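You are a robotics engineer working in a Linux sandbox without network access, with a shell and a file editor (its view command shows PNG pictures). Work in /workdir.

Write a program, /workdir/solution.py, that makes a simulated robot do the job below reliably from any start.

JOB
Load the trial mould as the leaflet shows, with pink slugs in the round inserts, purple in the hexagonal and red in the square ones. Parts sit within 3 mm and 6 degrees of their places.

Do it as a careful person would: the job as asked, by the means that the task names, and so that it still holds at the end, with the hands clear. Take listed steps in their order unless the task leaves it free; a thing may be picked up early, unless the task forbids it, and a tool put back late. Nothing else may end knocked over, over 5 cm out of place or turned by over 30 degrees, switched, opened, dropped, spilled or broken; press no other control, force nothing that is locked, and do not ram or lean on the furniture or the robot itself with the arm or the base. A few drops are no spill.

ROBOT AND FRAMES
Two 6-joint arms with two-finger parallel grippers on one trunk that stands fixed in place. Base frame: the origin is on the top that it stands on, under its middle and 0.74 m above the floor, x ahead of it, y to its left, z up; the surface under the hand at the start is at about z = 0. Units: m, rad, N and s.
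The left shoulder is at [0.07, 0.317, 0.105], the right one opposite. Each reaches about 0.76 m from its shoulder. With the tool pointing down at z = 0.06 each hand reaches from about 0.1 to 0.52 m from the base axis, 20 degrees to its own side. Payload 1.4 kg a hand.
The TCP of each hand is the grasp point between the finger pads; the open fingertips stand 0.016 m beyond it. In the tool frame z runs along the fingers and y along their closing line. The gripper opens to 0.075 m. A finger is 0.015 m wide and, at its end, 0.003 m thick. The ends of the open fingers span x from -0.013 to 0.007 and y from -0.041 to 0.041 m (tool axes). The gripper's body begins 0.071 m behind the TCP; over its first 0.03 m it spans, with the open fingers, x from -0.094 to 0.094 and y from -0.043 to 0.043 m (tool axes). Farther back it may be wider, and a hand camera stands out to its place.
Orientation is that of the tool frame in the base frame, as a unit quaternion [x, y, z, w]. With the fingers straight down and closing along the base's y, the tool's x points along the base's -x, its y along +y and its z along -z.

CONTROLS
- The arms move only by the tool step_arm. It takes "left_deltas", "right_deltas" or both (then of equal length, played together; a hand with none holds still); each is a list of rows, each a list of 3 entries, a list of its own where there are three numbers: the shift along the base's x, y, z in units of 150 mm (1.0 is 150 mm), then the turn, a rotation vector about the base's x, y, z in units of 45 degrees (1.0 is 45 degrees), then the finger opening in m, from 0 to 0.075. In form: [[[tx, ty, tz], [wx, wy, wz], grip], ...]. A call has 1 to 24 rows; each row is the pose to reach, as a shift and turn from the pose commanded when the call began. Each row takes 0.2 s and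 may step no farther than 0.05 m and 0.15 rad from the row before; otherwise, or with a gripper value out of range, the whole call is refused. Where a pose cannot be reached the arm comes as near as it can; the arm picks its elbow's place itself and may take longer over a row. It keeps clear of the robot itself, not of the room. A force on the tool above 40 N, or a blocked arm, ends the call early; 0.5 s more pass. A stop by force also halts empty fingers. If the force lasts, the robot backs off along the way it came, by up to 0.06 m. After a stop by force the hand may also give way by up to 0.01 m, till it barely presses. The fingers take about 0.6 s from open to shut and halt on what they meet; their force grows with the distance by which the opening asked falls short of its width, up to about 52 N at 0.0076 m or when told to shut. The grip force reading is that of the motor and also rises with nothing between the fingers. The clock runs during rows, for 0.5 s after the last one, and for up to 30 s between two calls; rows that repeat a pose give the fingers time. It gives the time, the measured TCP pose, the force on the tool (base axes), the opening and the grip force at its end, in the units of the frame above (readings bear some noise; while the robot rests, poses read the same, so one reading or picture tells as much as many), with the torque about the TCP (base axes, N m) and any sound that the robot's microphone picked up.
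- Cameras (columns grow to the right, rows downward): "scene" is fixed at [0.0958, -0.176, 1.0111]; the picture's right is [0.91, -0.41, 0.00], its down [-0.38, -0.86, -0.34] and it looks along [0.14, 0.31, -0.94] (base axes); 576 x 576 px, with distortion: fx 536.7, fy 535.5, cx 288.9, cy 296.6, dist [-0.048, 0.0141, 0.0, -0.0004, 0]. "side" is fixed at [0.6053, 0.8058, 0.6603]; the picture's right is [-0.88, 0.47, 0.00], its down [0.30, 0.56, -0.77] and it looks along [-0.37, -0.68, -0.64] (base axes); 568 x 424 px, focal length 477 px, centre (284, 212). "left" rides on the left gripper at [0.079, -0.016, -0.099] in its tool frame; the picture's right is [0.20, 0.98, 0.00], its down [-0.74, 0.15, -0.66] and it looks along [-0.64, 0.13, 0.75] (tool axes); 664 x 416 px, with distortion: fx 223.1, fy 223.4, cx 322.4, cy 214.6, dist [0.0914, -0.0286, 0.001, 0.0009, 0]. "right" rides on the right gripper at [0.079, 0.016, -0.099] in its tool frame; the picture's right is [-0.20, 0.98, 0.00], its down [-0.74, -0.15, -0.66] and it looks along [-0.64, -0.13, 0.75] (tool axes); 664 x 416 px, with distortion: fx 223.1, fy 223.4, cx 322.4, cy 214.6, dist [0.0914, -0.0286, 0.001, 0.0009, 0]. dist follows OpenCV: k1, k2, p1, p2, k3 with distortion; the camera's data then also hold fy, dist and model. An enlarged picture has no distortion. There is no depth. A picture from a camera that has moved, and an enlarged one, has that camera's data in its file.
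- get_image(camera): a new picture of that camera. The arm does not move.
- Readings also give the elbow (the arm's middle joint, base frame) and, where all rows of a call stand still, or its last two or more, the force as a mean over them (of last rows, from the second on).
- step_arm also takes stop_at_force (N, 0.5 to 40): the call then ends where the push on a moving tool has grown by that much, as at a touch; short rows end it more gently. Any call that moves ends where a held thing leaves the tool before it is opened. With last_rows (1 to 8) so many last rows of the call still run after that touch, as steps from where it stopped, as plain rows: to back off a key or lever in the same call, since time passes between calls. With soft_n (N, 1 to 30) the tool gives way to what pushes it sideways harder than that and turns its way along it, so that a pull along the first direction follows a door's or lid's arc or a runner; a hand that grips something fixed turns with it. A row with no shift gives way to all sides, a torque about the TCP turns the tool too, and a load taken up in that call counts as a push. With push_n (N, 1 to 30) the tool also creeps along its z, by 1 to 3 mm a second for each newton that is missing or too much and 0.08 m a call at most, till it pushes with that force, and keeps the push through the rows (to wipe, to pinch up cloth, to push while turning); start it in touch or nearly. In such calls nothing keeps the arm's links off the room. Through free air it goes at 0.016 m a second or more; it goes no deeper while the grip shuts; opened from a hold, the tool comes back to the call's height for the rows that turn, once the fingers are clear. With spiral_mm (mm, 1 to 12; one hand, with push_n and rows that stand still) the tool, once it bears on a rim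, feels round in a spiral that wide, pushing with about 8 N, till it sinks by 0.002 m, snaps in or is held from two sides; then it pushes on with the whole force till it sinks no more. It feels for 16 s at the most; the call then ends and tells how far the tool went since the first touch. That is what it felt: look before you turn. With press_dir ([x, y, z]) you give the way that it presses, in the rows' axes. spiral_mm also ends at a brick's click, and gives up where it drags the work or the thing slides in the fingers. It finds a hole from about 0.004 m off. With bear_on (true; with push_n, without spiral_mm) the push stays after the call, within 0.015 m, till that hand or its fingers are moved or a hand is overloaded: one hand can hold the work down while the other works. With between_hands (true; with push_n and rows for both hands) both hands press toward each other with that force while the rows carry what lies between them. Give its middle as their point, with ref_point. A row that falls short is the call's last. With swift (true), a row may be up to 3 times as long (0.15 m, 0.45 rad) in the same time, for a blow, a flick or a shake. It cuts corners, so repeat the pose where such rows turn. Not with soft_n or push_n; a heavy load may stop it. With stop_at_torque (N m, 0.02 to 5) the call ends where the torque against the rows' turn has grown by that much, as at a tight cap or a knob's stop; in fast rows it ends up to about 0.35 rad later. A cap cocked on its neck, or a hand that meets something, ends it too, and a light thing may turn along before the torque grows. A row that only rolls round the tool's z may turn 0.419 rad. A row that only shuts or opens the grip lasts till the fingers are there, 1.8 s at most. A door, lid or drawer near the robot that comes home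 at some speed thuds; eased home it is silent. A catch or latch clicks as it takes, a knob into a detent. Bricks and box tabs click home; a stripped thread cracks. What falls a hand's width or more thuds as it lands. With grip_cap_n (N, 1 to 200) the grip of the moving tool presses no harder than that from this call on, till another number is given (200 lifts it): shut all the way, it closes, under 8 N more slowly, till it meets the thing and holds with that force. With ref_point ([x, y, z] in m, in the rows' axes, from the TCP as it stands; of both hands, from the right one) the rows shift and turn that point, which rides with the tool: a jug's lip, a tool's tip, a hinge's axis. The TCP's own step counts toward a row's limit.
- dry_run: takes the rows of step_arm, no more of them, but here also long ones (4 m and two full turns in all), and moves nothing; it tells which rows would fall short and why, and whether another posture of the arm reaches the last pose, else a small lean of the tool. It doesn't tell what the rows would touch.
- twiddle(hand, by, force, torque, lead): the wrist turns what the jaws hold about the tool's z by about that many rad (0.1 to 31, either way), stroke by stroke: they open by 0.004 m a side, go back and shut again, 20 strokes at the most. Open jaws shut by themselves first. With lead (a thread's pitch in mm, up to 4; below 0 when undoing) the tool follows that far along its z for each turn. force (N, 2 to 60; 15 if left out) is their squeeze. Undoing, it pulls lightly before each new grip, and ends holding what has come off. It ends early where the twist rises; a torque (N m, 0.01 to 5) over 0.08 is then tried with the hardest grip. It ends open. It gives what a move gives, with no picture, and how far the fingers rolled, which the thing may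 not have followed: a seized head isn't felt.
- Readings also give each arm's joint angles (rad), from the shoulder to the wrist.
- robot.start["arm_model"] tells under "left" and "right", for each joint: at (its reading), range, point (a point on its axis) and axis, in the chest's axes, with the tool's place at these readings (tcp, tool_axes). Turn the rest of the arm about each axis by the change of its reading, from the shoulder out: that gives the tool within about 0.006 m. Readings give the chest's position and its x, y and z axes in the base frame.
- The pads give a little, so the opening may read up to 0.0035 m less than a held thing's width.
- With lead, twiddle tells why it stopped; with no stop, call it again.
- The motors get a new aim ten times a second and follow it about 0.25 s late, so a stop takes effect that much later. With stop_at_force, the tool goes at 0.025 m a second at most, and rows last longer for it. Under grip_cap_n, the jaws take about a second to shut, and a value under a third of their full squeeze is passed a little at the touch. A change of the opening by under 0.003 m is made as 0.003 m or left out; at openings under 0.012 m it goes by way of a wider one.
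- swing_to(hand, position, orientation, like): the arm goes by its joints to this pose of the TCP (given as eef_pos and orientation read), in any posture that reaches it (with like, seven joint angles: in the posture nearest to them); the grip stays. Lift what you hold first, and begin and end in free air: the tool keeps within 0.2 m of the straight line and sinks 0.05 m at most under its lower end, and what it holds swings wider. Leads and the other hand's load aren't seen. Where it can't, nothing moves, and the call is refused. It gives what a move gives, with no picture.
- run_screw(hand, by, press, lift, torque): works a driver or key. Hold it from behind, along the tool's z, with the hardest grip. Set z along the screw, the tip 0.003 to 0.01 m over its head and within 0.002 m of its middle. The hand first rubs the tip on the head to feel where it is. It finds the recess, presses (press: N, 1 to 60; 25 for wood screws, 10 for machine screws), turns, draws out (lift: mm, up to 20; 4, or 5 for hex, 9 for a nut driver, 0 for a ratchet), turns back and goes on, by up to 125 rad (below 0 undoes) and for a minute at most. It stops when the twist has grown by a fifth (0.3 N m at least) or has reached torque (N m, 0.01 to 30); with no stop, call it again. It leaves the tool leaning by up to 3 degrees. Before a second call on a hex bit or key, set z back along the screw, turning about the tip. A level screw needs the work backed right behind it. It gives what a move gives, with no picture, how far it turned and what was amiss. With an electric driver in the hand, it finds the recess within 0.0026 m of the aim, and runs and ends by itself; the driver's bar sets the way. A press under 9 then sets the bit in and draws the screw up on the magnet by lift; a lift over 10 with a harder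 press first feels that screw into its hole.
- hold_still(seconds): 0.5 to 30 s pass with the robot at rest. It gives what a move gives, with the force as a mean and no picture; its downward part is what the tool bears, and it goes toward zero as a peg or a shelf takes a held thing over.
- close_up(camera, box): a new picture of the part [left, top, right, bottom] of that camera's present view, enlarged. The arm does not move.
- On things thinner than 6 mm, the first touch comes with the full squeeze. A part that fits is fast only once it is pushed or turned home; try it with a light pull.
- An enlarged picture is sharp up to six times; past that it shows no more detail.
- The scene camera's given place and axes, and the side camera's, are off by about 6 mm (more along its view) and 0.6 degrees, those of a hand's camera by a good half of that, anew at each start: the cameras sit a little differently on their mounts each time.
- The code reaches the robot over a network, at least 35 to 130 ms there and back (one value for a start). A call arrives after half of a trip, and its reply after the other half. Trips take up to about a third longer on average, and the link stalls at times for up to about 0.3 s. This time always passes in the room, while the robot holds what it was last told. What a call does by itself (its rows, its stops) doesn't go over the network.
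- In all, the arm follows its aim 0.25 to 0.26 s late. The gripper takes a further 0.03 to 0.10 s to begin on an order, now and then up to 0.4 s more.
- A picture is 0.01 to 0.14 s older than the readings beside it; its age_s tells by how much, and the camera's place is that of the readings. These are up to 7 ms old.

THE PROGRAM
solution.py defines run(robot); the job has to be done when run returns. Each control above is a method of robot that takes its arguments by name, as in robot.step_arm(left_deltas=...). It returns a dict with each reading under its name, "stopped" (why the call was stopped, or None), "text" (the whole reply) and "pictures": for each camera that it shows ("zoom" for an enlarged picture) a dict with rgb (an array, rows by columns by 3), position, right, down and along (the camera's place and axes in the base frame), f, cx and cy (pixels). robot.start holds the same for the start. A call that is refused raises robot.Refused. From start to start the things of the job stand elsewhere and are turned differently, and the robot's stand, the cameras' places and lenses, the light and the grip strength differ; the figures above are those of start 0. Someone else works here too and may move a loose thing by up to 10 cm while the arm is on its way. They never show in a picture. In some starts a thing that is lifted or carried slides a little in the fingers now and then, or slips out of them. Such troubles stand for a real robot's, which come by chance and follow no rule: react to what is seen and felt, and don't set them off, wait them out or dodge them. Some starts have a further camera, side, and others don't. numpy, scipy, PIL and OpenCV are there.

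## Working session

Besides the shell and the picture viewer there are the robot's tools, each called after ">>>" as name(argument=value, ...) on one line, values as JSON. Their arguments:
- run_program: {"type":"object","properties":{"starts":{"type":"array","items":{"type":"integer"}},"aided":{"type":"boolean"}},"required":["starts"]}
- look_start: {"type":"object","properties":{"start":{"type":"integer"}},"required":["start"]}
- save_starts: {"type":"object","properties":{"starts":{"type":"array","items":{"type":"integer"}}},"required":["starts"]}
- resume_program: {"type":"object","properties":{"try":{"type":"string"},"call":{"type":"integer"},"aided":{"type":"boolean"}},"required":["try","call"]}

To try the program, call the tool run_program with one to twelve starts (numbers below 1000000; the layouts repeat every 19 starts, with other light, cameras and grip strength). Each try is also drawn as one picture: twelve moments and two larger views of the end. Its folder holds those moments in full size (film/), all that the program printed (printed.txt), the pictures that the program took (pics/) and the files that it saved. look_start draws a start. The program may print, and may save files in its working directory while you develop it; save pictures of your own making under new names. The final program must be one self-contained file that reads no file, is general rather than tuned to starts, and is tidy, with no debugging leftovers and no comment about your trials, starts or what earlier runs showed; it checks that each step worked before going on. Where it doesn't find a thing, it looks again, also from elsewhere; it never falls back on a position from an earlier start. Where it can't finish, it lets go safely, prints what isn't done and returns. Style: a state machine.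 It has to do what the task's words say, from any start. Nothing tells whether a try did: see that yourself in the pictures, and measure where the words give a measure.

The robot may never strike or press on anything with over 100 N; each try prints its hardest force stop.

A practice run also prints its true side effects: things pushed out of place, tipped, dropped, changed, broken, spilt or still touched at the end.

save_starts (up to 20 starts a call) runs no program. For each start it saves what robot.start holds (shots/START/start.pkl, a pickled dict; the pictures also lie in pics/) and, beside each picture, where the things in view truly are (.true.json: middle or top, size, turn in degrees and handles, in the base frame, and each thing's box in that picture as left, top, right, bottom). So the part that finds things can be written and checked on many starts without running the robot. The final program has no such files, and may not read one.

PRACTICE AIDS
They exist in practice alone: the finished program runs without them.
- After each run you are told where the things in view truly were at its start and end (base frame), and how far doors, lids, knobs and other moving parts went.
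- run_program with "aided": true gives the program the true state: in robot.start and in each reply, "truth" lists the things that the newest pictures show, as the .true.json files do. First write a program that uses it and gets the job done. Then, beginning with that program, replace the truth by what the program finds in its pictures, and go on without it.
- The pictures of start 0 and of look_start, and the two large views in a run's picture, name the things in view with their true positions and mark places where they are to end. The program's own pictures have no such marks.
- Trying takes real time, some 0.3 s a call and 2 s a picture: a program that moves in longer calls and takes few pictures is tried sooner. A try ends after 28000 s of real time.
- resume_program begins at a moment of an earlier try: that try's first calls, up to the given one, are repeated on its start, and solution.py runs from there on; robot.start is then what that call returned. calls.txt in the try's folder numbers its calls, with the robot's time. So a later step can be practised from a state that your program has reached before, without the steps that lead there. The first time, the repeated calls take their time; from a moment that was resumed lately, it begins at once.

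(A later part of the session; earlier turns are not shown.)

View /workdir/pics/tmp.png

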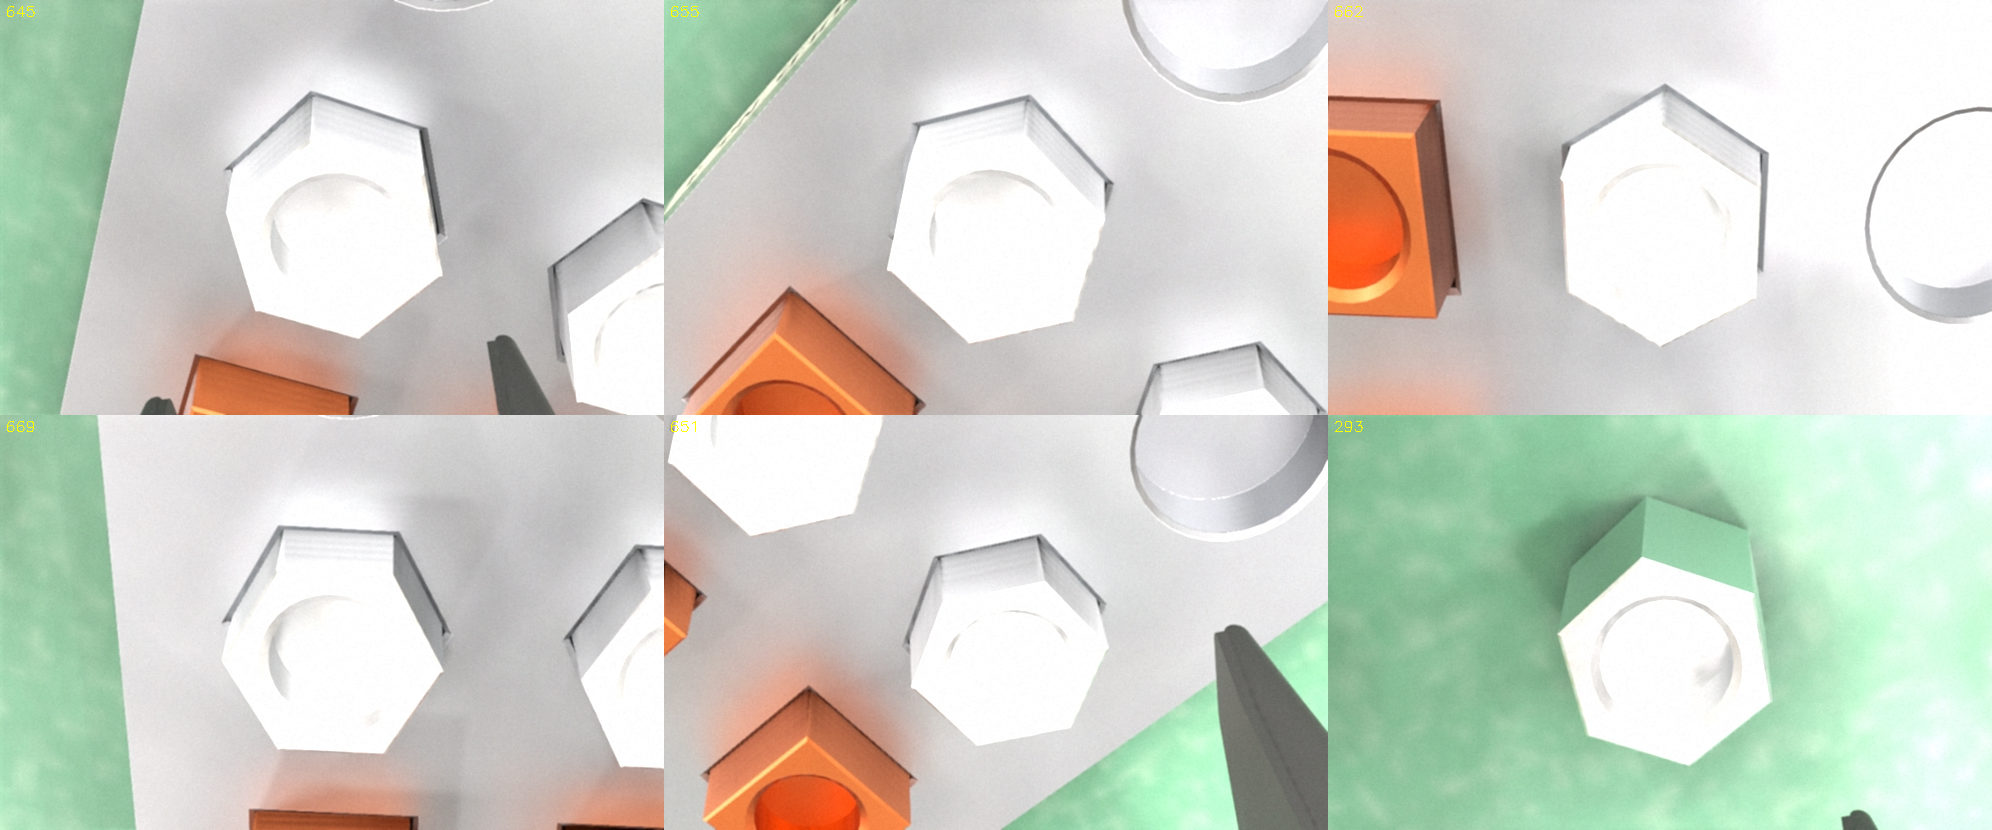

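```bash
cd /workdir && cat dev/src/e_view.py
```

```text
# ---------------------------------------------------------------------------- pictures and fitting

class View:
    """A picture with its lens, the camera's pose, the blocks that hide parts of the scene and the colours' gains."""

    def __init__(self, picture, camera, blocks=(), gains=1):
        self.picture, self.rgb, self.camera, self.blocks = picture, picture["rgb"], camera, list(blocks)
        self.size = np.array(self.rgb.shape[1::-1])
        self.focal = np.array([picture["f"], picture.get("fy", picture["f"])])
        self.centre = np.array([picture["cx"], picture["cy"]]) - 0.5
        self.distortion = np.array(picture.get("dist", np.zeros(5)), float)
        self.tone = cv2.GaussianBlur(self.rgb.astype(np.float32) / 255, (0, 0), 0.7)
        self.hsv = cv2.cvtColor(np.minimum(self.tone * gains, 1), cv2.COLOR_RGB2HSV)
        self.fields = {}

    @property
    def eye(self):
        return self.camera[:3, 3]

    def project(self, points):
        local = (np.asarray(points) - self.eye) @ self.camera[:3, :3]
        depth = np.maximum(local[..., 2], 1e-4)
        x, y = local[..., 0] / depth, local[..., 1] / depth
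        k1, k2, p1, p2, k3 = self.distortion
        square = np.minimum(x * x + y * y, 3.0)
        gain = 1 + square * (k1 + square * (k2 + square * k3))
        return np.stack([x * gain + 2 * p1 * x * y + p2 * (square + 2 * x * x),
                         y * gain + p1 * (square + 2 * y * y) + 2 * p2 * x * y], -1) * self.focal + self.centre

    def rays(self, pixels):
        ideal = cv2.undistortPoints(((np.reshape(pixels, (-1, 1, 2)) - self.centre) / self.focal),
                                    np.eye(3), self.distortion)[:, 0]
        return unit(np.column_stack([ideal, np.ones(len(ideal))])) @ self.camera[:3, :3].T

    def on_plane(self, pixels, z):
        rays = self.rays(pixels)
        return self.eye + rays * ((z - self.eye[2]) / np.minimum(rays[:, 2], -1e-3))[:, None]

    def inside(self, pixels, border=3):
        return ((pixels > border) & (pixels < self.size - 1 - border)).all(-1)

    def sees(self, points, blocks=()):
        return self.inside(self.project(points)) & ~hidden(points, self.eye, self.blocks + list(blocks), 1 * MM)

    def scale_at(self, point):
        """Pixels per metre at a point."""
        return self.focal[0] / max((point - self.eye) @ self.camera[:3, 2], 0.03)

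    @staticmethod
    def sample(image, pixels):
        pixels = pixels.astype(np.float32)
        return cv2.remap(image, pixels[..., 0], pixels[..., 1], cv2.INTER_LINEAR, borderMode=cv2.BORDER_REPLICATE)

    def tint(self, colour):
        """A picture that is 1 where this one has the colour, else 0."""
        hue, saturation, value = np.moveaxis(self.hsv, -1, 0)
        if colour == "black":       # it is glossy, and mirrors bright surroundings
            value = value / max(np.median(value) / 0.48, 1)
        return np.any([((hue - first) % 360 <= last - first) & (saturation >= pale) & (saturation <= rich)
                       & (value >= dark) & (value <= bright)
                       for (first, last), (pale, rich), (dark, bright) in COLOURS[colour]], 0).astype(np.float32)

    @cached_property
    def open(self):
        """A picture that is 1 where the view is not blocked."""
        pixels = np.dstack(np.meshgrid(*(np.arange(2.0, size, 4) for size in self.size)))
        blocked = hidden(self.eye + self.rays(pixels), self.eye, self.blocks, 2 * MM)
        return cv2.resize(1 - blocked.reshape(pixels.shape[:2]).astype(np.float32), tuple(self.size))

    def from_above(self, colour, points):
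        """How much of a colour a grid of points shows, and which of them are in view."""
        pixels = self.project(points)
        return self.sample(self.tint(colour), pixels), (self.sample(self.open, pixels) > 0.9) & self.inside(pixels)

    def share(self, kind, where, blocks=()):
        """The share of what is in view of a thing that has its colour."""
        corners = self.project(apply(where, kind.shape.points))
        pixels = np.dstack(np.meshgrid(*np.linspace(corners.min(0), corners.max(0), 40).T))
        rays = self.rays(pixels)
        shown = self.inside(pixels).ravel() & (first_hit(self.eye, rays, placed(kind.shape.blocks, where))
                                               < first_hit(self.eye, rays, self.blocks + list(blocks), 0.5 * MM))
        return self.sample(self.tint(kind.colour), pixels).ravel()[shown].sum() / max(shown.sum(), 1)

    def edge_field(self, blur):
        """Edge strength as a vector at twice the edge normal's angle, spread over about blur pixels."""
        level = max(0, round(2 * np.log2(max(blur, 1))))
        if not self.fields:
            gx, gy = (cv2.Sobel(np.sqrt(self.tone), cv2.CV_32F, *order) / 8 for order in ((1, 0), (0, 1)))
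            doubled = np.dstack([(gx * gx - gy * gy).sum(2), 2 * (gx * gy).sum(2)])
            power = length(doubled)[..., None]
            self.fields[None] = doubled / (power + 0.02 ** 2)
        if level not in self.fields:
            self.fields[level] = cv2.GaussianBlur(self.fields[None], (0, 0), 2 ** (level / 2))
        return self.fields[level]


class Outline:
    """The visible edge points of a shape at some pose in a view, and how they move with the pose."""

    def __init__(self, view, shape, where, blocks=()):
        eye = apply(inverse(where), view.eye)
        points, tangents, weights = shape.edges_facing(eye)
        keep = ~hidden(points + 2 * MM * unit(eye - points), eye, shape.blocks, -0.1 * MM)
        self.whole = weights[keep].sum()
        keep[keep] = view.sees(apply(where, points[keep]), blocks)
        points, tangents, self.weights = points[keep], tangents[keep], weights[keep]
        world = apply(where, points)
        self.pixels = view.project(world)
        slide = np.stack([view.project(world + 1e-5 * axis) - self.pixels for axis in where[:3, :3].T], -1) / 1e-5
        self.motion = np.concatenate([slide, np.cross((points - shape.middle)[:, None], slide)], -1)
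        run = np.einsum("nij,nj->ni", slide, tangents)
        self.scale = view.scale_at(apply(where, shape.middle))
        self.weights = self.weights * np.minimum(length(run) / self.scale, 1)
        self.along = unit(run)
        self.across = self.along[:, ::-1] * [1, -1]

    def overlap(self, other):
        """The share of this outline that runs along another."""
        offsets = (other.pixels - self.pixels[:, None]) / self.scale
        shared = ((np.abs(self.along @ other.along.T) > 0.95) & (length(offsets) < 3 * MM)
                  & (np.abs((offsets * other.across).sum(-1)) < 1.2 * MM))
        return self.weights[shared.any(1)].sum() / max(self.weights.sum(), MM)

    def support(self, view, steps, blur):
        """Mean edge support after each of many small changes of pose."""
        every = max(1, len(self.pixels) // 150)
        across, weights = self.across[::every], self.weights[::every]
        moved = self.pixels[::every] + (steps @ self.motion[::every].reshape(-1, 6).T).reshape(len(steps), -1, 2)
        doubled = np.column_stack([across[:, 0] ** 2 - across[:, 1] ** 2, 2 * across[:, 0] * across[:, 1]])
        values = view.sample(view.edge_field(blur), moved) * view.inside(moved, 0)[..., None]
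        return values.reshape(len(steps), -1) @ (doubled * weights[:, None]).ravel() / weights.sum()

    def match(self, view, reach):
        """Distance to the likeliest picture edge across each point, and how clear that edge is."""
        offsets = np.arange(-reach - 1.5, reach + 1.51, 0.5)
        line = self.pixels[:, None] + offsets[:, None] * self.across[:, None]
        profile = sum(view.sample(view.tone, line + k * self.along[:, None]) for k in (-1.2, 0, 1.2)) / 3
        slope = length((profile[:, 3:] - profile[:, :-3]) / np.sqrt(profile.mean(1, keepdims=True) + 0.01)) / 3
        offsets = offsets[1:-2] + 0.25
        peaks = (slope[:, 1:-1] >= slope[:, :-2]) & (slope[:, 1:-1] > slope[:, 2:])
        appeal = peaks * np.sqrt(slope[:, 1:-1]) * np.exp(-(offsets[1:-1] / reach) ** 2)
        rows, best = np.arange(len(slope)), appeal.argmax(1) + 1
        left, top, right = (slope[rows, best + k] for k in (-1, 0, 1))
        distance = offsets[best] + np.clip(0.25 * (left - right) / np.minimum(left - 2 * top + right, -1e-9), -0.5, 0.5)
        return distance, top ** 2 / (top ** 2 + 0.015 ** 2) * (appeal.max(1) > 0)


@dataclass
class Fit:
    """A fitted pose: the share of edges found, the share and length of those in view, and the information gained."""
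    where: np.ndarray
    quality: float = 0.0
    seen: float = 0.0
    extent: float = 0.0
    information: np.ndarray = field(default_factory=lambda: np.zeros((6, 6)))

    @property
    def merit(self):
        """The length of edge that is found beyond what chance would give."""
        return (self.quality - 0.3) * self.extent


def spread(shift, rise, lean, yaw):
    """Standard deviations of a pose along and about the base axes, from mm and degrees."""
    return np.array([shift * MM, shift * MM, rise * MM, lean * DEG, lean * DEG, yaw * DEG]) + 1e-6


def own_axes(where):
    """The matrix that takes a step in a pose's own axes to the base axes."""
    return np.kron(np.eye(2), where[:3, :3])


def refine(views, shape, start, prior, sigma, blocks, reaches):
    """Pull a shape's edges on to those in the pictures, looking less far (mm) in each round."""
    where, stiffness = start, own_axes(prior).T @ np.diag(sigma ** -2) @ own_axes(prior)
    for reach in reaches:
        slopes, distances, weights, widths, seen = [], [], [], [], 0.0
        for view in views:
            outline = Outline(view, shape, where, blocks)
            if len(outline.pixels) < 8:
                continue
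            pixels = max(reach * MM * outline.scale, 1.5)
            distance, clarity = outline.match(view, pixels)
            noise = np.hypot(0.35, 0.08 * MM * outline.scale)
            slopes.append(np.einsum("ni,nij->nj", outline.across, outline.motion) / noise)
            distances.append(distance / noise)
            weights.append(np.column_stack([outline.weights, clarity]))
            widths.append(np.full(len(distance), max(0.3 * pixels / noise, 1.0)))
            seen = max(seen, outline.weights.sum() / outline.whole)
        if not slopes:
            return Fit(where)
        slopes, distances, weights, widths = map(np.concatenate, (slopes, distances, weights, widths))
        drift, step = step_between(prior, where, shape.middle), np.zeros(6)
        for _ in range(5):
            trust = weights.prod(1) / (4 * MM) / (1 + ((distances - slopes @ step) / widths) ** 2) ** 1.5
            information = slopes.T @ (slopes * trust[:, None])
            step = np.linalg.solve(information + stiffness, slopes.T @ (trust * distances) - stiffness @ drift)
        where = nudged(where, step, shape.middle)
    found = weights.prod(1) * np.exp(-0.5 * ((distances - slopes @ step) / 2.0) ** 2)
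    return Fit(where, found.sum() / weights[:, 0].sum(), seen, weights[:, 0].sum(), information)


def locate(views, shape, guesses, sigma, blocks=(), tries=600):
    """Best fit of a shape near any of the guessed poses, each uncertain by sigma."""
    random, view, ranking = np.random.default_rng(0), views[0], []
    play = max(sigma[:3].max(), sigma[3:5].max() * shape.radius / 2)
    for guess in guesses:
        outline = Outline(view, shape, guess, blocks)
        if len(outline.pixels) < 8:
            continue
        steps, size = np.zeros((1, 6)), 1.0
        while True:
            blur = max(0.4 * size * play, 0.5 * MM) * outline.scale
            steps = np.vstack([steps, steps[random.integers(len(steps), size=tries)]
                               + random.normal(size=(tries, 6)) * sigma * size])
            score = outline.support(view, steps @ own_axes(guess), blur) * np.exp(-0.02 * ((steps / sigma) ** 2).sum(1))
            steps, size = steps[np.argsort(-score)[:12]], size / 2
            if size * play < 0.4 * MM:
                break
        start = nudged(guess, steps[0] @ own_axes(guess), shape.middle)
        ranking.append((score.max() * outline.weights.sum(), start, guess))
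    ranking.sort(key=lambda entry: -entry[0])
    starts = [entry[1:] for entry in ranking[:3 + len(ranking) // 8]] + [(guesses[0], guesses[0])]
    fits = [refine(views, shape, start, guess, sigma, blocks, reaches) for start, guess in starts
            for reaches in ((2.0, 1.2, 0.7, 0.5, 0.4), (0.7, 0.5, 0.4))]
    return max(fits, key=lambda fit: fit.merit)
```

```bash
cd /workdir && cat dev/src/c_shapes.py dev/src/d_parts.py
```

```text
# ---------------------------------------------------------------------------- edge models

ROUND = 48
CONVEX, CONCAVE, SMOOTH = range(3)


def hull(points):
    """Face planes of the convex hull of some points."""
    return np.unique(ConvexHull(points).equations.round(7), axis=0)


def beyond(planes, points):
    """How far points lie outside a convex hull."""
    return (points @ planes[:, :-1].T + planes[:, -1]).max(-1)


class Loft:
    """A surface through a series of anticlockwise rings of points; a solid one runs from bottom to top."""

    def __init__(self, rings, solid=True, creased=True):
        self.rings, self.solid, self.creased = np.array(rings, float), solid, creased
        self.round = self.rings.shape[1] == ROUND
        following = np.roll(self.rings, -1, 1)
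        self.normals = unit(np.cross(following[1:] - self.rings[:-1], self.rings[1:] - following[:-1]))
        self.walls = [k for k in range(len(self.rings) - 1)
                      if solid and self.rings[k + 1, 0, 2] - self.rings[k, 0, 2] > 2 * MM]

    def edges(self, spacing):
        """Rows of point, tangent, the two faces' normals, kind of edge, the length it stands for and solidity."""
        rings, normals, rows = self.rings, self.normals, []

        def add(start, end, first, second, kind):
            count = max(1, round(length(end - start) / spacing))
            for share in (np.arange(count) + 0.5) / count:
                rows.append([*(start + share * (end - start)), *unit(end - start), *first, *second,
                             kind, length(end - start) / count, self.solid])

        for j in range(rings.shape[1]):
            for k in range(1, len(rings) - 1):
                start, end, below, above = rings[k, j - 1], rings[k, j], normals[k - 1, j - 1], normals[k, j - 1]
                bend = np.cross(below, above) @ unit(end - start)
                kind = CONCAVE if bend > 0 else CONVEX if self.creased and bend < -0.45 else SMOOTH
                add(start, end, below, above, kind)
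            for k in self.walls:
                add(rings[k, j], rings[k + 1, j], normals[k, j - 1], normals[k, j],
                    CONVEX if self.creased and not self.round else SMOOTH)
        return np.array(rows)

    def blocks(self):
        """The convex pieces that hide what lies behind them."""
        return [hull(self.rings[k:k + 2, ::3 if self.round else 1].reshape(-1, 3)) for k in self.walls]


def lathe(sides, profile, at=(0, 0), longer=0.0, solid=True):
    """A round or polygonal loft; the profile lists (half width, z) in mm."""
    angles = (np.arange(sides) + 0.5) * 2 * np.pi / sides
    x, y = np.array([np.cos(angles), np.sin(angles)]) / (1 if sides == ROUND else np.cos(np.pi / sides))
    return Loft([np.column_stack([half * x + longer * np.sign(x) + at[0], half * y + at[1], np.full(sides, z)]) * MM
                 for half, z in profile], solid)


def bar(sides, half, low, high, chamfers=(0, 0), longer=0.0):
    """A prism or cylinder, with chamfers at its lower and upper rim."""
    lower, upper = chamfers
    profile = [(0, low), (half - lower, low), (half, low + lower),
               (half, high - upper), (half - upper, high), (0, high)]
    return lathe(sides, list(dict.fromkeys(profile)), longer=longer)


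def hole(sides, half, chamfer, z, at=(0, 0)):
    """The chamfered mouth of a hole in a face at height z."""
    profile = [(half + chamfer + 1, z), (half + chamfer, z), (half, z - chamfer), (half, z - chamfer - 1)]
    return lathe(sides, profile, at, solid=False)


class Shape:
    """A rigid thing made of lofts.  It looks the same after a turn of 1 / symmetry about its z axis."""

    def __init__(self, lofts, symmetry=1, spacing=2 * MM):
        self.lofts, self.symmetry = lofts, symmetry
        self.edges = np.vstack([loft.edges(spacing) for loft in lofts])
        self.blocks = [block for loft in lofts for block in loft.blocks()]
        self.points = np.vstack([loft.rings.reshape(-1, 3) for loft in lofts if loft.solid])
        self.height, self.radius = self.points[:, 2].max(), length(self.points[:, :2]).max()
        self.middle = np.array([0, 0, self.height / 2])

    @cached_property
    def probes(self):
        """A few points that are spread over the whole shape."""
        points, chosen = np.vstack([self.points, self.edges[:, :3]]), [0]
        for _ in range(40):
            chosen.append(length(points[:, None] - points[chosen]).min(1).argmax())
        return points[chosen]

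    def joined(self, parts):
        """This shape together with others, given as pairs of shape and pose."""
        whole = copy(self)
        for shape, where in parts:
            edges = shape.edges.copy()
            edges[:, :12] = (edges[:, :12].reshape(-1, 3) @ where[:3, :3].T).reshape(-1, 12)
            edges[:, :3] += where[:3, 3]
            whole.edges, whole.blocks = np.vstack([whole.edges, edges]), whole.blocks + placed(shape.blocks, where)
        return whole

    def edges_facing(self, eye):
        """Points, tangents and weights of the edges that are turned towards an eye; holes show only from above."""
        edges = self.edges
        sight = unit(eye - edges[:, :3])
        first, second = (sight * edges[:, 6:9]).sum(1) > 0, (sight * edges[:, 9:12]).sum(1) > 0
        outline = (first != second) & (edges[:, 12] != CONCAVE)
        crease = first & second & (edges[:, 12] != SMOOTH)
        sharp = (edges[:, 6:9] * edges[:, 9:12]).sum(1) < 0.3
        weight = np.where(outline, 1.0, np.where(sharp, 0.7, 0.3)) * edges[:, 13]
        keep = (outline | crease) & ((edges[:, 14] > 0) | (sight[:, 2] > 0.15))
        return edges[keep, :3], edges[keep, 3:6], weight[keep]


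def first_hit(eye, sights, blocks, margin=0.0):
    """At what multiple of each line of sight it first meets one of some convex blocks, grown by a margin."""
    nearest = np.full(len(sights), np.inf)
    for planes in blocks:
        slope = planes[:, :3] @ sights.T + 1e-12
        crossing = (margin - planes[:, :3] @ eye - planes[:, 3])[:, None] / slope
        enter, leave = np.where(slope < 0, crossing, 0).max(0), np.where(slope > 0, crossing, np.inf).min(0)
        nearest = np.where(enter < leave, np.minimum(nearest, enter), nearest)
    return nearest


def hidden(points, eye, blocks, margin):
    return first_hit(eye, points - eye, blocks, margin) < 1


def placed(blocks, transform):
    return [planes @ inverse(transform) for planes in blocks]


# ---------------------------------------------------------------------------- the kit and the gripper

# Ranges of hue (degrees), saturation and value after the white balance.  Glare bleaches brass and copper.
GLARE = (20, 70), (0.09, 0.6), (0.93, 1)
COLOURS = {"green": [((100, 180), (0.15, 0.7), (0.15, 1))],
           "steel": [((0, 360), (0, 0.2), (0.3, 1))],
           "white": [((0, 360), (0, 0.18), (0.6, 1))],
           "black": [((0, 360), (0, 1), (0, 0.27))],
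           "wood": [((22, 42), (0.3, 0.68), (0.3, 1))],
           "brass": [((37, 95), (0.55, 1), (0.15, 1)), GLARE],
           "copper": [((9, 44), (0.53, 1), (0.15, 1)), GLARE],
           "pink": [((-44, 8), (0.18, 0.55), (0.35, 1))],
           "purple": [((255, 315), (0.25, 1), (0.12, 1))],
           "red": [((-14, 9), (0.56, 1), (0.2, 1))]}


@dataclass(eq=False)
class Kind:
    """A kind of thing.  Lengths are in mm."""
    name: str
    shape: Shape
    colour: str
    patch: tuple                # half length, half width and height of what shows the colour
    host: "Kind" = None         # what it is put on
    seats: list = ()            # its places on the host
    entry: float = 0            # how far it slides into or on to its seat
    width: float = 0            # its width between the fingers, along its x axis
    hold: float = 0             # height at which the pads take it
    squeeze: float = 25         # grip force in N
    give: float = 0             # the share by which that force narrows it
    sunk: float = 0             # how deep it stands in the rack; such a part cannot stand by itself
    leans: tuple = ()           # leans in degrees at which it can lie after a fall
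    other_holds: tuple = ()     # further heights at which it can be taken then
    reversible: bool = False    # whether its two ends are alike

    @property
    def large(self):
        return self.shape.radius > 50 * MM

    @property
    def convincing(self):
        """The quality of fit beyond which no other attitude needs to be tried."""
        return 0.6 if self.large else 0.72

    @cached_property
    def pinched(self):
        """Its shape between the fingers."""
        if not self.give:
            return self.shape
        lofts = [Loft(loft.rings * (1 - self.give, 1, 1)) for loft in self.shape.lofts]
        return Shape(lofts, self.shape.symmetry, 1.5 * MM)

    @cached_property
    def twins(self):
        """The moves that leave it looking the same."""
        count = min(self.shape.symmetry, 24)
        turns = pose(rotation=about(2, np.arange(count) * 2 * np.pi / count))
        if self.reversible:
            return np.vstack([turns, turns @ pose(2 * self.shape.middle, about(0, np.pi))])
        return turns


def places(points, z):
    return [flat_pose(x * MM, y * MM, z * MM) for x, y in points]


CORNERS = [(x, y) for x in (-86, 86) for y in (-50, 50)]
# Each pair of pockets: name, sides, half width, colour of the insert, colour of its slug and places.
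POCKETS = [("round", ROUND, 16, "brass", "pink", [(-50, -28), (-50, 28)]),
           ("hexagonal", 6, 15, "steel", "purple", [(0, -28), (0, 28)]),
           ("square", 4, 14, "copper", "red", [(50, -28), (50, 28)])]
MOULD_HOLES = ([hole(ROUND, 5.4, 1, 28, at) for at in CORNERS]
               + [hole(sides, half + 0.5, 1, 28, at) for _, sides, half, _, _, points in POCKETS for at in points])
HALF_PIN = [(0, 0), (3.55, 0), (4.95, 3.2), (4.95, 16), (8.35, 16), (8.95, 16.6)]
PIN_PROFILE = HALF_PIN + [(half, 57 - z) for half, z in HALF_PIN[::-1]]
DIAL_PROFILE = [(0, 0), (2, 0), (3, 2.2), (3, 20), (17.95, 20), (18.95, 21), (18.95, 33), (17.95, 34), (0, 34)]

MOULD = Kind("mould", Shape([bar(4, 64, 0, 28, longer=36), *MOULD_HOLES], spacing=3 * MM), "steel", (100, 64, 28))
RACK = Kind("rack", Shape([bar(4, 30, 0, 28, longer=95)], 2, 3 * MM), "wood", (125, 30, 28))
TRAY = Kind("tray", Shape([bar(4, 64, 0, 4, longer=33)], 2, 3 * MM), "white", (97, 64, 4))
INSERTS = [Kind(f"{name} insert",
                Shape([bar(sides, half, 0, 28, (1.2, 0.6)), hole(ROUND, 10.2, 1.5, 28)], sides, 1.5 * MM),
                colour, (15, 15, 26 if colour == "steel" else 16), MOULD, places(points, 14),
                entry=14, width=2 * half, hold=22, leans=(90, 180), other_holds=(14, 7))
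           for name, sides, half, colour, _, points in POCKETS]
SLUGS = [Kind(f"{colour} slug", Shape([bar(ROUND, 9, 0, 22, (1.2, 1.2))], ROUND, 1.5 * MM), colour, (9, 9, 15), MOULD,
              places(points, 30), entry=12, width=18, hold=18, squeeze=14, give=0.035,
              leans=(90,), other_holds=(13,), reversible=True)
         for _, _, _, _, colour, points in POCKETS]
PIN = Kind("guide pin", Shape([lathe(ROUND, PIN_PROFILE)], ROUND, 1.5 * MM),
           "black", (9, 9, 42), MOULD, places(CORNERS, 12), entry=16, width=17.9, hold=30, sunk=16,
           leans=(90,), other_holds=(36,), reversible=True)
LID = Kind("lid", Shape([bar(4, 64, 0, 8, longer=36), bar(4, 11, 8, 34, longer=21), hole(ROUND, 3.5, 1, 34)]
                        + [hole(ROUND, 5.4, 0.5, 8, at) for at in CORNERS], 2, 3 * MM),
           "steel", (100, 64, 8), MOULD, places([(0, 0)], 53), entry=16, width=64, hold=20, squeeze=50)
DIAL = Kind("thermometer", Shape([lathe(ROUND, DIAL_PROFILE), hole(ROUND, 17.1, 0.01, 34.5)], ROUND),
            "steel", (18, 18, 42), LID, places([(0, 0)], 14), entry=20, width=37.8, hold=29.5, sunk=20,
            leans=(50, 90, 180), other_holds=(27,))

STEPS = [INSERTS, SLUGS, [PIN], [LID], [DIAL]]
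KINDS = [MOULD, LID, RACK, TRAY, DIAL, PIN, *SLUGS, *INSERTS]

# Sections of a finger in the tool frame: z, front, back, outer and inner face (mm).
FINGER = [(-55, 5.3, -92, 26.4, 1.1), (-24.3, 5.6, -41.2, 13.3, 1.7), (-10.9, 5.7, -29.5, 7.7, 0.9),
          (2.6, 5.7, -17.2, 5.3, 0), (16, 6, -5, 2.8, 0)]
PALM = hull(np.array([(x, y, z) for x in (12, -95) for y in (-70, 70) for z in (-54, -130)]) * MM)
GREY_PATCH = np.array([[(10, y, z) for y in range(-24, 25, 2)] for z in range(-88, -79)]) * MM      # on the palm
PAD, TIP = np.array([0, 0, 10 * MM]), np.array([0, 0, 12.5 * MM])
FINGERTIPS = np.array([(x, y, 16) for x in (-5, 6) for y in (-12, 12)]) * MM


def finger(side, opening):
    rings = [[(x, side * (y + opening / MM / 2), z)
              for x, y in ((front, inner), (front, outer), (back, outer / 2), (back, inner))][::side]
             for z, front, back, outer, inner in FINGER]
    return Loft(np.array([*rings, np.tile(np.mean(rings[-1], 0), (4, 1))]) * MM, creased=False)


def hand_blocks(opening):
    """The fingers and the palm, in the tool frame."""
    return finger(1, opening).blocks() + finger(-1, opening).blocks() + [PALM]


def hand_points(opening, camera):
    """Points all over the fingers, palm, wrist and camera, in the tool frame."""
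    points = [(x, y, z) for x in np.linspace(-94, 12, 5) for y in np.linspace(-43, 43, 5) for z in (-71, -105)]
    points += [(-44 + 35 * np.cos(a), 35 * np.sin(a), z) for a in np.arange(6) * np.pi / 3 for z in (-150, -200)]
    points += [camera / MM + (x, y, z) for x in (-45, -18, 18) for y in (-20, 20) for z in (-18, 14)]
    for side in (-1, 1):
        for z in (16, 11, 6, 0, -6, -13, -20, -30, -42, -55):
            front, back, outer, inner = (np.interp(z, *np.array(FINGER)[:, [0, k]].T) for k in range(1, 5))
            points += [(x, side * (y + opening / MM / 2), z)
                       for x, y in ((front, inner), (front, outer), (back, outer / 2), (back, inner))]
        points += [(x, side * (y + opening / MM / 2), z)
                   for x, z in ((-48, -24), (-60, -31), (-76, -35), (-92, -39)) for y in (0, 10)]
    return np.array(points) * MM
```

```bash
cd /workdir && cat dev/src/h_bench.py; cat dev/replay.py dev/qstat.py dev/cap.py
```

```text
# ---------------------------------------------------------------------------- what is on the bench

ANY_LEAN = range(0, 181, 30)
EVERYWHERE = np.array([[0, 0, -1.0]])       # an outline with nothing beyond it
CELL = 4 * MM
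GRID = np.concatenate(np.meshgrid(np.arange(-0.2, 0.85, CELL), np.arange(-0.95, 0.95, CELL), 0.0, indexing="ij"), -1)


@dataclass(eq=False)
class Thing:
    """A thing that has been found; a seated one is placed relative to its host."""
    kind: Kind
    local: np.ndarray
    host: "Thing" = None
    seat: int = None
    merit: float = 0.0      # of the fit that found it
    sure: bool = True       # whether that fit leaves no doubt

    @property
    def where(self):
        return self.host.where @ self.local if self.host else self.local

    @property
    def middle(self):
        return apply(self.where, self.kind.shape.middle)

    @property
    def heights(self):
        """The heights of its lowest and its highest point."""
        return np.sort(apply(self.where, self.kind.shape.points)[:, 2])[[0, -1]]

    @property
    def fallen(self):
        return lean_of(self.where) > 10 * DEG

    @property
    def base(self):
        """The height at which it rests, if that is on its seat or on the bench top."""
        return self.local[2, 3] if self.host else 0.0

    def is_at(self, where):
        """Whether a pose agrees with its own, as closely as a seated part should."""
        error, axis = apply(where, self.kind.shape.middle) - self.middle, where[:3, 2] @ self.where[:3, 2]
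        upright = (abs(axis) if self.kind.reversible else axis) > np.cos(5 * DEG)
        return upright and length(error[:2]) < 4 * MM and abs(error[2]) < 2.6 * MM

    def move(self, where):
        if self.host:
            self.host.move(where @ inverse(self.local))
        else:
            self.local = where

    def distance(self, points):
        """How far points lie beside it, as seen from above."""
        return beyond(hull(apply(self.where, self.kind.shape.points)[:, :2]), points[..., :2])

    def covers(self, points, margin=0.0):
        return self.distance(points) < margin


def patch_kernel(kind, yaw):
    """A filter that answers to a patch of the kind's size with nothing of that colour around it."""
    half, rim = np.array(kind.patch[:2]) * MM, 16 * MM
    span = np.arange(-int((length(half) + rim) / CELL) - 1, int((length(half) + rim) / CELL) + 2) * CELL
    local = np.dstack(np.meshgrid(span, span, indexing="ij")) @ about(2, yaw)[:2, :2]
    outside = (np.abs(local) - half).max(-1) if kind.large else length(local) - half[0]
    inner, ring = outside < 0, (outside > CELL) & (outside < CELL + rim)
    return (inner / inner.sum() - ring / ring.sum()).astype(np.float32)


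def leads(view, kind, count, level=None, contrast=False):
    """Level poses at which a view shows something of a kind's size and colour.

    With contrast, only what is lighter or darker than its surroundings counts."""
    points = GRID + (level or kind.patch[2] * MM) * UP
    share, seen = view.from_above(kind.colour, points)
    if contrast:
        value = view.sample(view.rgb.max(2), view.project(points))
        share = share * (cv2.absdiff(value, cv2.medianBlur(value, 19)) > 12)
    share = np.where(seen, share, 0.4).astype(np.float32)
    yaws = np.arange(0, 180, 6) * DEG if kind.large else [0.0]
    answers = np.array([cv2.filter2D(share, -1, patch_kernel(kind, yaw)) for yaw in yaws])
    best, result = answers.max(0) * (kind.large or seen & (length(points - view.eye) < 0.5)), []
    while len(result) < count and best.max() > 0.3:
        i, j = np.unravel_index(best.argmax(), best.shape)
        result.append(flat_pose(*points[i, j], yaws[answers[:, i, j].argmax()]))
        best[length(points - points[i, j]) < (kind.patch[0] + 16) * MM] = 0
    return result


def attitudes(kind, leans):
    """Rotations that lean a small part's axis by each of some angles, in all directions and with all spins."""
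    return np.array([about(2, heading * DEG) @ about(1, lean * DEG) @ about(2, spin * DEG)
                     for lean in leans if lean <= 90 or not kind.reversible
                     for heading in np.arange(0, 360, 20 / max(np.sin(lean * DEG), 0.05))
                     for spin in np.arange(0, 360 / kind.shape.symmetry, 30 if lean % 180 else 15)])


def track(view, kind, shape, where, sigma, blocks, thorough=False):
    """A thing's fit near its last pose or, if that does not convince, after it has slid or tipped."""
    fit = locate([view], shape, [where], sigma, blocks)
    if fit.quality > kind.convincing and not thorough:
        return fit
    if kind.large:
        rotations = where[:3, :3] @ turn([(x * DEG, y * DEG, 0) for x in range(-21, 22, 7) for y in (-5, 0, 5)])
    else:
        rotations = attitudes(kind, ANY_LEAN)
    guesses = pose(apply(where, kind.shape.middle), rotations) @ pose(-kind.shape.middle)
    other = locate([view], shape, guesses, spread(6, 6, *((2.5, 3) if kind.large else (9, 9))), blocks)
    other.where = max(other.where @ kind.twins, key=lambda twin: np.trace(twin[:3, :3].T @ where[:3, :3]))
    return other if other.merit > 1.1 * fit.merit else fit


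def signed_distance(area):
    """Distance of each cell from an area, negative inside it; specks do not count."""
    area = cv2.morphologyEx(area.astype(np.uint8), cv2.MORPH_OPEN, np.ones((6, 6), np.uint8))
    return (cv2.distanceTransform(1 - area, cv2.DIST_L2, 5) - cv2.distanceTransform(area, cv2.DIST_L2, 5)) * CELL


class Bench:
    """The things found so far, and a map of the rest: bare top, the sloping leaflet and anything else."""

    def __init__(self, foot):
        self.foot, self.things = foot, []
        self.bare, self.paper = length(GRID - foot) < 0.125, np.zeros(GRID.shape[:2], bool)
        self.distances = np.ones((*GRID.shape[:2], 2), np.float32)

    def all(self, *kinds):
        return [thing for thing in self.things if thing.kind in kinds]

    def one(self, kind):
        return next(iter(self.all(kind)), None)

    def missing(self, kind):
        return max(max(len(kind.seats), 1) - len(self.all(kind)), 0)

    def wanted(self, kind):
        """Whether any of a kind is missing or in doubt."""
        return self.missing(kind) or not all(thing.sure for thing in self.all(kind))

    def free_seats(self, kind):
        taken = [thing.seat for thing in self.all(kind)]
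        return [seat for seat in range(len(kind.seats)) if seat not in taken]

    def level(self):
        """Take the mould to lie flat on the bench top again."""
        self.one(MOULD).move(levelled(self.one(MOULD).where, 0))

    def seat_pose(self, kind, seat):
        return self.one(kind.host).where @ kind.seats[seat]

    def vacancies(self, *kinds):
        """The parts that are yet to be seated, as if they were."""
        return [Thing(kind, kind.seats[seat], host, seat)
                for kind in kinds for host in self.all(kind.host) for seat in self.free_seats(kind)]

    def settled(self, kind, where):
        """A part at a pose: seated if it is home in a free seat, else loose."""
        return next((part for part in self.vacancies(kind) if part.is_at(where)), Thing(kind, where))

    def exposed(self):
        """The seated parts that the lid does not cover."""
        return [thing for thing in self.things if thing.host and (self.free_seats(LID) or thing.kind in (LID, DIAL))]

    def shape_of(self, thing):
        """A thing's shape with all that is seated on it."""
        parts = [(self.shape_of(part), part.local) for part in self.things if part.host is thing]
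        return thing.kind.shape.joined(parts)

    def blocks(self, but=None):
        """What hides the view, apart from one thing and what is seated on it."""
        return [block for thing in self.things if but is None or but not in (thing, thing.host)
                if thing.sure or thing.kind.large for block in placed(thing.kind.shape.blocks, thing.where)]

    def top(self):
        """The height above which the way is free."""
        return max([0.07] + [thing.heights[1] for thing in self.things]) + 18 * MM

    def faces(self):
        """The level faces on which a part can rest, from the top down: height, outline and the kind that has it."""
        faces = [(thing.base + loft.rings[-1, 0, 2], hull(apply(thing.where, np.vstack(loft.rings))[:, :2]), thing.kind)
                 for thing in self.things if thing.kind.large for loft in thing.kind.shape.lofts if loft.solid]
        return sorted(faces, key=lambda face: -face[0]) + [(0.0, EVERYWHERE, None)]

    def support(self, point):
        """The height at which a part would rest at a point."""
        return next(level for level, outline, _ in self.faces() if beyond(outline, point[:2]) < 0)

    def explains(self, view, point, colour=None):
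        """Whether the line of sight through a point meets a known small thing, of any colour or of one."""
        sight, shown = unit(point - view.eye), self.exposed() + [thing for thing in self.things if not thing.host]
        return any(length(np.cross(thing.middle - view.eye, sight)) < thing.kind.shape.radius + 8 * MM
                   for thing in shown if thing.sure and not thing.kind.large and colour in (None, thing.kind.colour))

    def echoes(self, view, kind, where):
        """The share of a thing's outline in a view that the known large things already account for."""
        outline, share = Outline(view, kind.shape, where, self.blocks(self.one(kind) if kind.large else None)), 0.0
        for thing in self.all(*KINDS[:KINDS.index(kind)]):
            if thing.kind.large and thing.covers(where[:3, 3], 50 * MM):
                fit = locate([view], self.shape_of(thing), [thing.where], spread(3, 1.5, 0.5, 1), self.blocks(thing))
                share += outline.overlap(Outline(view, self.shape_of(thing), fit.where, self.blocks(thing)))
        return share

    def carries(self, point):
        """Whether the bench top or a known thing lies under a point, as far as the map tells."""
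        return self.room_from_others(point * (1, 1, 0)) > -25 * MM

    def add(self, thing):
        """Enter a thing in place of those that have its room or its role, unless they are more surely recognised."""
        def clashes(other):
            if thing.kind.large and other.kind.large:
                return abs(other.middle[2] - thing.middle[2]) < 15 * MM and other.covers(thing.middle)
            return thing.kind.large == other.kind.large and length(other.middle - thing.middle) < 10 * MM

        def rank(other):
            return other.host is not None, -KINDS.index(other.kind) * other.kind.large, other.sure, other.merit

        rivals = [other for other in self.things if clashes(other)]
        if not self.missing(thing.kind) and thing.kind not in (other.kind for other in rivals):
            rivals.append(min(self.all(thing.kind), key=rank))
        if all(rank(thing) > rank(other) for other in rivals):
            self.forget(*rivals)
            self.things.append(thing)
            self.bare |= thing.covers(GRID, 12 * MM)

    def forget(self, *things):
        self.things = [thing for thing in self.things if thing not in things and thing.host not in things]

    def doubt(self):
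        """Let any new sighting count for more than what is known of the loose things."""
        for thing in self.things:
            if not thing.host and thing.kind is not MOULD:
                thing.merit, thing.sure = 0.0, False

    def chart(self, view):
        """Add what a view shows of the bench top to the map."""
        green, seen = view.from_above("green", GRID)
        white, _ = view.from_above("steel", GRID)
        self.bare |= seen & (green > 0.5) & (length(GRID - view.eye) < 0.7)
        self.paper |= cv2.blur(white * seen, (7, 7)) > 0.4
        self.distances = np.dstack([signed_distance(~self.bare), signed_distance(~self.bare & ~self.paper)])

    def room_from_things(self, points):
        """Distance of points from the bench top and from the known things."""
        room = points[..., 2].copy()
        for thing in self.things:
            near = length(points - thing.middle) < thing.kind.shape.radius + 50 * MM
            nearby = points[near]
            for planes in placed(thing.kind.shape.blocks, thing.where):
                room[near] = np.minimum(room[near], beyond(planes, nearby))
        return room

    def room_from_others(self, points):
        """Distance of points from all else, which is taken to be tall; paper is taken to lean back."""
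        cells = ((points[..., :2] - GRID[0, 0, :2]) / CELL).round().astype(int)
        cells = np.clip(cells, 0, np.array(GRID.shape[:2]) - 1)
        anything, upright = np.moveaxis(self.distances[cells[..., 0], cells[..., 1]], -1, 0)
        return np.minimum(anything + 0.5 * points[..., 2], upright)

    def room_around(self, points):
        """Distance of points from everything, as seen from above."""
        distances = [thing.distance(points) for thing in self.things]
        return np.min([self.room_from_others(points * (1, 1, 0)), *distances], 0)

    def free_spots(self, count):
        """Places on the bench top, in easy reach, with the most room around them."""
        points = GRID[::3, ::3].reshape(-1, 3)
        reach = length(points - self.foot)
        easy = (reach > 0.17) & (reach < 0.33) & (points[:, 0] > 0.12)
        points, spots = points[easy], []
        worth = np.minimum(self.room_around(points), 0.12) - 0.1 * np.abs(reach[easy] - 0.23)
        while len(spots) < count and (not spots or worth.max() > 35 * MM):
            spots.append(points[worth.argmax()])
            worth[length(points - spots[-1]) < 60 * MM] = 0
        return np.array(spots)

    def guesses(self, view, kind, lead, leans):
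        """Poses in which a small part may rest, at one of some leans, on the line of sight through a point."""
        pixel, shape, faces, result = view.project(lead), kind.shape, self.faces(), []
        for rotation in attitudes(kind, leans):
            for index, (level, outline, under) in enumerate(faces):
                sunk = kind.sunk * MM * (rotation[2, 2] > 0.99 and under is RACK)
                if kind.sunk and not sunk and len(leans) == 1:
                    continue
                height = level - sunk - ((shape.points - shape.middle) @ rotation[2]).min()
                point = view.on_plane(pixel, kind.patch[2] * MM if len(leans) == 1 else height + sunk / 2)[0, :2]
                if beyond(outline, point) < 0 and all(beyond(higher, point) > 0 for _, higher, _ in faces[:index]):
                    result.append(pose((*point, height), rotation) @ pose(-shape.middle))
        return result


"""Replay a logged run through a solution module."""
import sys,cv2,importlib.util,pickle,numpy as np
sys.path.insert(0,'/workdir/dev')
from lg import load,files
class End(BaseException): pass
class Fake:
    class Refused(Exception): pass
    def __init__(s,run,upto=None):
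        s.d,s.start,s.calls=load(run); s.F=files(s.d,s.calls); s.log=[]; s.upto=upto or len(s.calls)
        for c,p in s.start['pictures'].items(): p['rgb']=cv2.imread(f'{s.d}/pics/000_{c}.png')[...,::-1].copy()
    def picture(s,n):
        p=dict(list(s.calls[n-1][2]['pictures'].values())[0]); p['rgb']=cv2.imread(s.F[n])[...,::-1].copy(); p['n']=n; return p
    def __getattr__(s,name):
        def f(**kw):
            n=len(s.log)+1
            if n>s.upto: raise End
            nm,_,r=s.calls[n-1]
            if nm!=name: print('DIVERGED at',n,nm,name); raise End
            s.log.append(None)
            if isinstance(r,str): raise s.Refused(r)
            if r.get('pictures'): r=dict(r,pictures={list(r['pictures'])[0]:s.picture(n)})
            return r
        return f
def module(path):
    sp=importlib.util.spec_from_file_location('sol',path); m=importlib.util.module_from_spec(sp); sys.modules['sol']=m; sp.loader.exec_module(m); return m
"""qstat.py BATCH... : distribution of fit qualities by state, tag and kind"""
import sys,glob,re,numpy as np,collections
D=collections.defaultdict(list)
for b in sys.argv[1:]:
  for f in glob.glob(f'/workdir/runs/{b}*/notes.txt'):
    st=part=''
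    for l in open(f):
        m=re.match(r' *\d+ ([A-Z_]+) (.*) t=',l)
        if m: st,part=m.groups(); continue
        m=re.match(r' *(\d+)  (\w+) (.*) q([\d.]+) s([\d.]+) c([\d.]+)',l)
        if m and m[2]!='recognise':
            if m[2]=='inspect' and float(m[4])<0.4: continue
            key=(st,m[2],m[3],(part.split()[-1] if m[2]=='sight' and part else ''))
            D[key].append((float(m[4]),float(m[5]),float(m[6]),f.split('/')[3][-3:]+':'+m[1]))
for k,v in sorted(D.items()):
    v.sort(); q=np.array([x[0] for x in v]); c=np.array([x[2] for x in v])
    print('%-48s n%4d q %.2f %.2f %.2f  c %.2f %.2f'%(' '.join(k),len(v),*np.percentile(q,[0,5,50]),*np.percentile(c,[0,5])),[f'{x[3]}={x[0]}' for x in v[:3]])
"""Replay runs and save every fit with its inputs: cases/RUN.pkl"""
import sys,os,io,contextlib; sys.path.insert(0,'/workdir/dev')
from replay import *
os.makedirs('/workdir/cases',exist_ok=True); os.chdir('/tmp')
for run in sys.argv[1:]:
    r=Fake(run,int(os.environ.get("UPTO",0))); m=module(r.d+'/solution.py'); out=[]; last={}
    loc=m.locate
    def locate(views,shape,guesses,sigma,blocks=(),**kw):
        f=loc(views,shape,guesses,sigma,blocks,**kw)
        last.update(views=[(v.picture.get('n'),v.camera,v.blocks) for v in views],guesses=guesses,sigma=sigma,blocks=list(blocks),where=f.where,q=f.quality,seen=f.seen); return f
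    m.locate=locate; L=[None]
    init=m.Loader.__init__
    def ini(s,robot): init(s,robot); L[0]=s
    m.Loader.__init__=ini
    def note(tag,*a):
        if len(a)==4 and isinstance(a[1],m.Fit):
            s=L[0]; out.append(dict(last,tag=tag,kind=a[0],n=len(r.log),state=sys._getframe(2).f_code.co_name,tool=s.hand.tool,width=s.hand.width,hold=s.hold,part=s.part and s.part.kind.name,
                things=[(t.kind.name,t.where,t.host is not None) for t in s.bench.things],truth=r.calls[len(r.log)-1][2].get('truth')))
    m.note=note
    with contextlib.redirect_stdout(io.StringIO()):
        try: m.run(r)
        except End: pass
    pickle.dump(out,open(f'/workdir/cases/{run}.pkl','wb')); print(run,len(out),len(r.log),len(r.calls))
```

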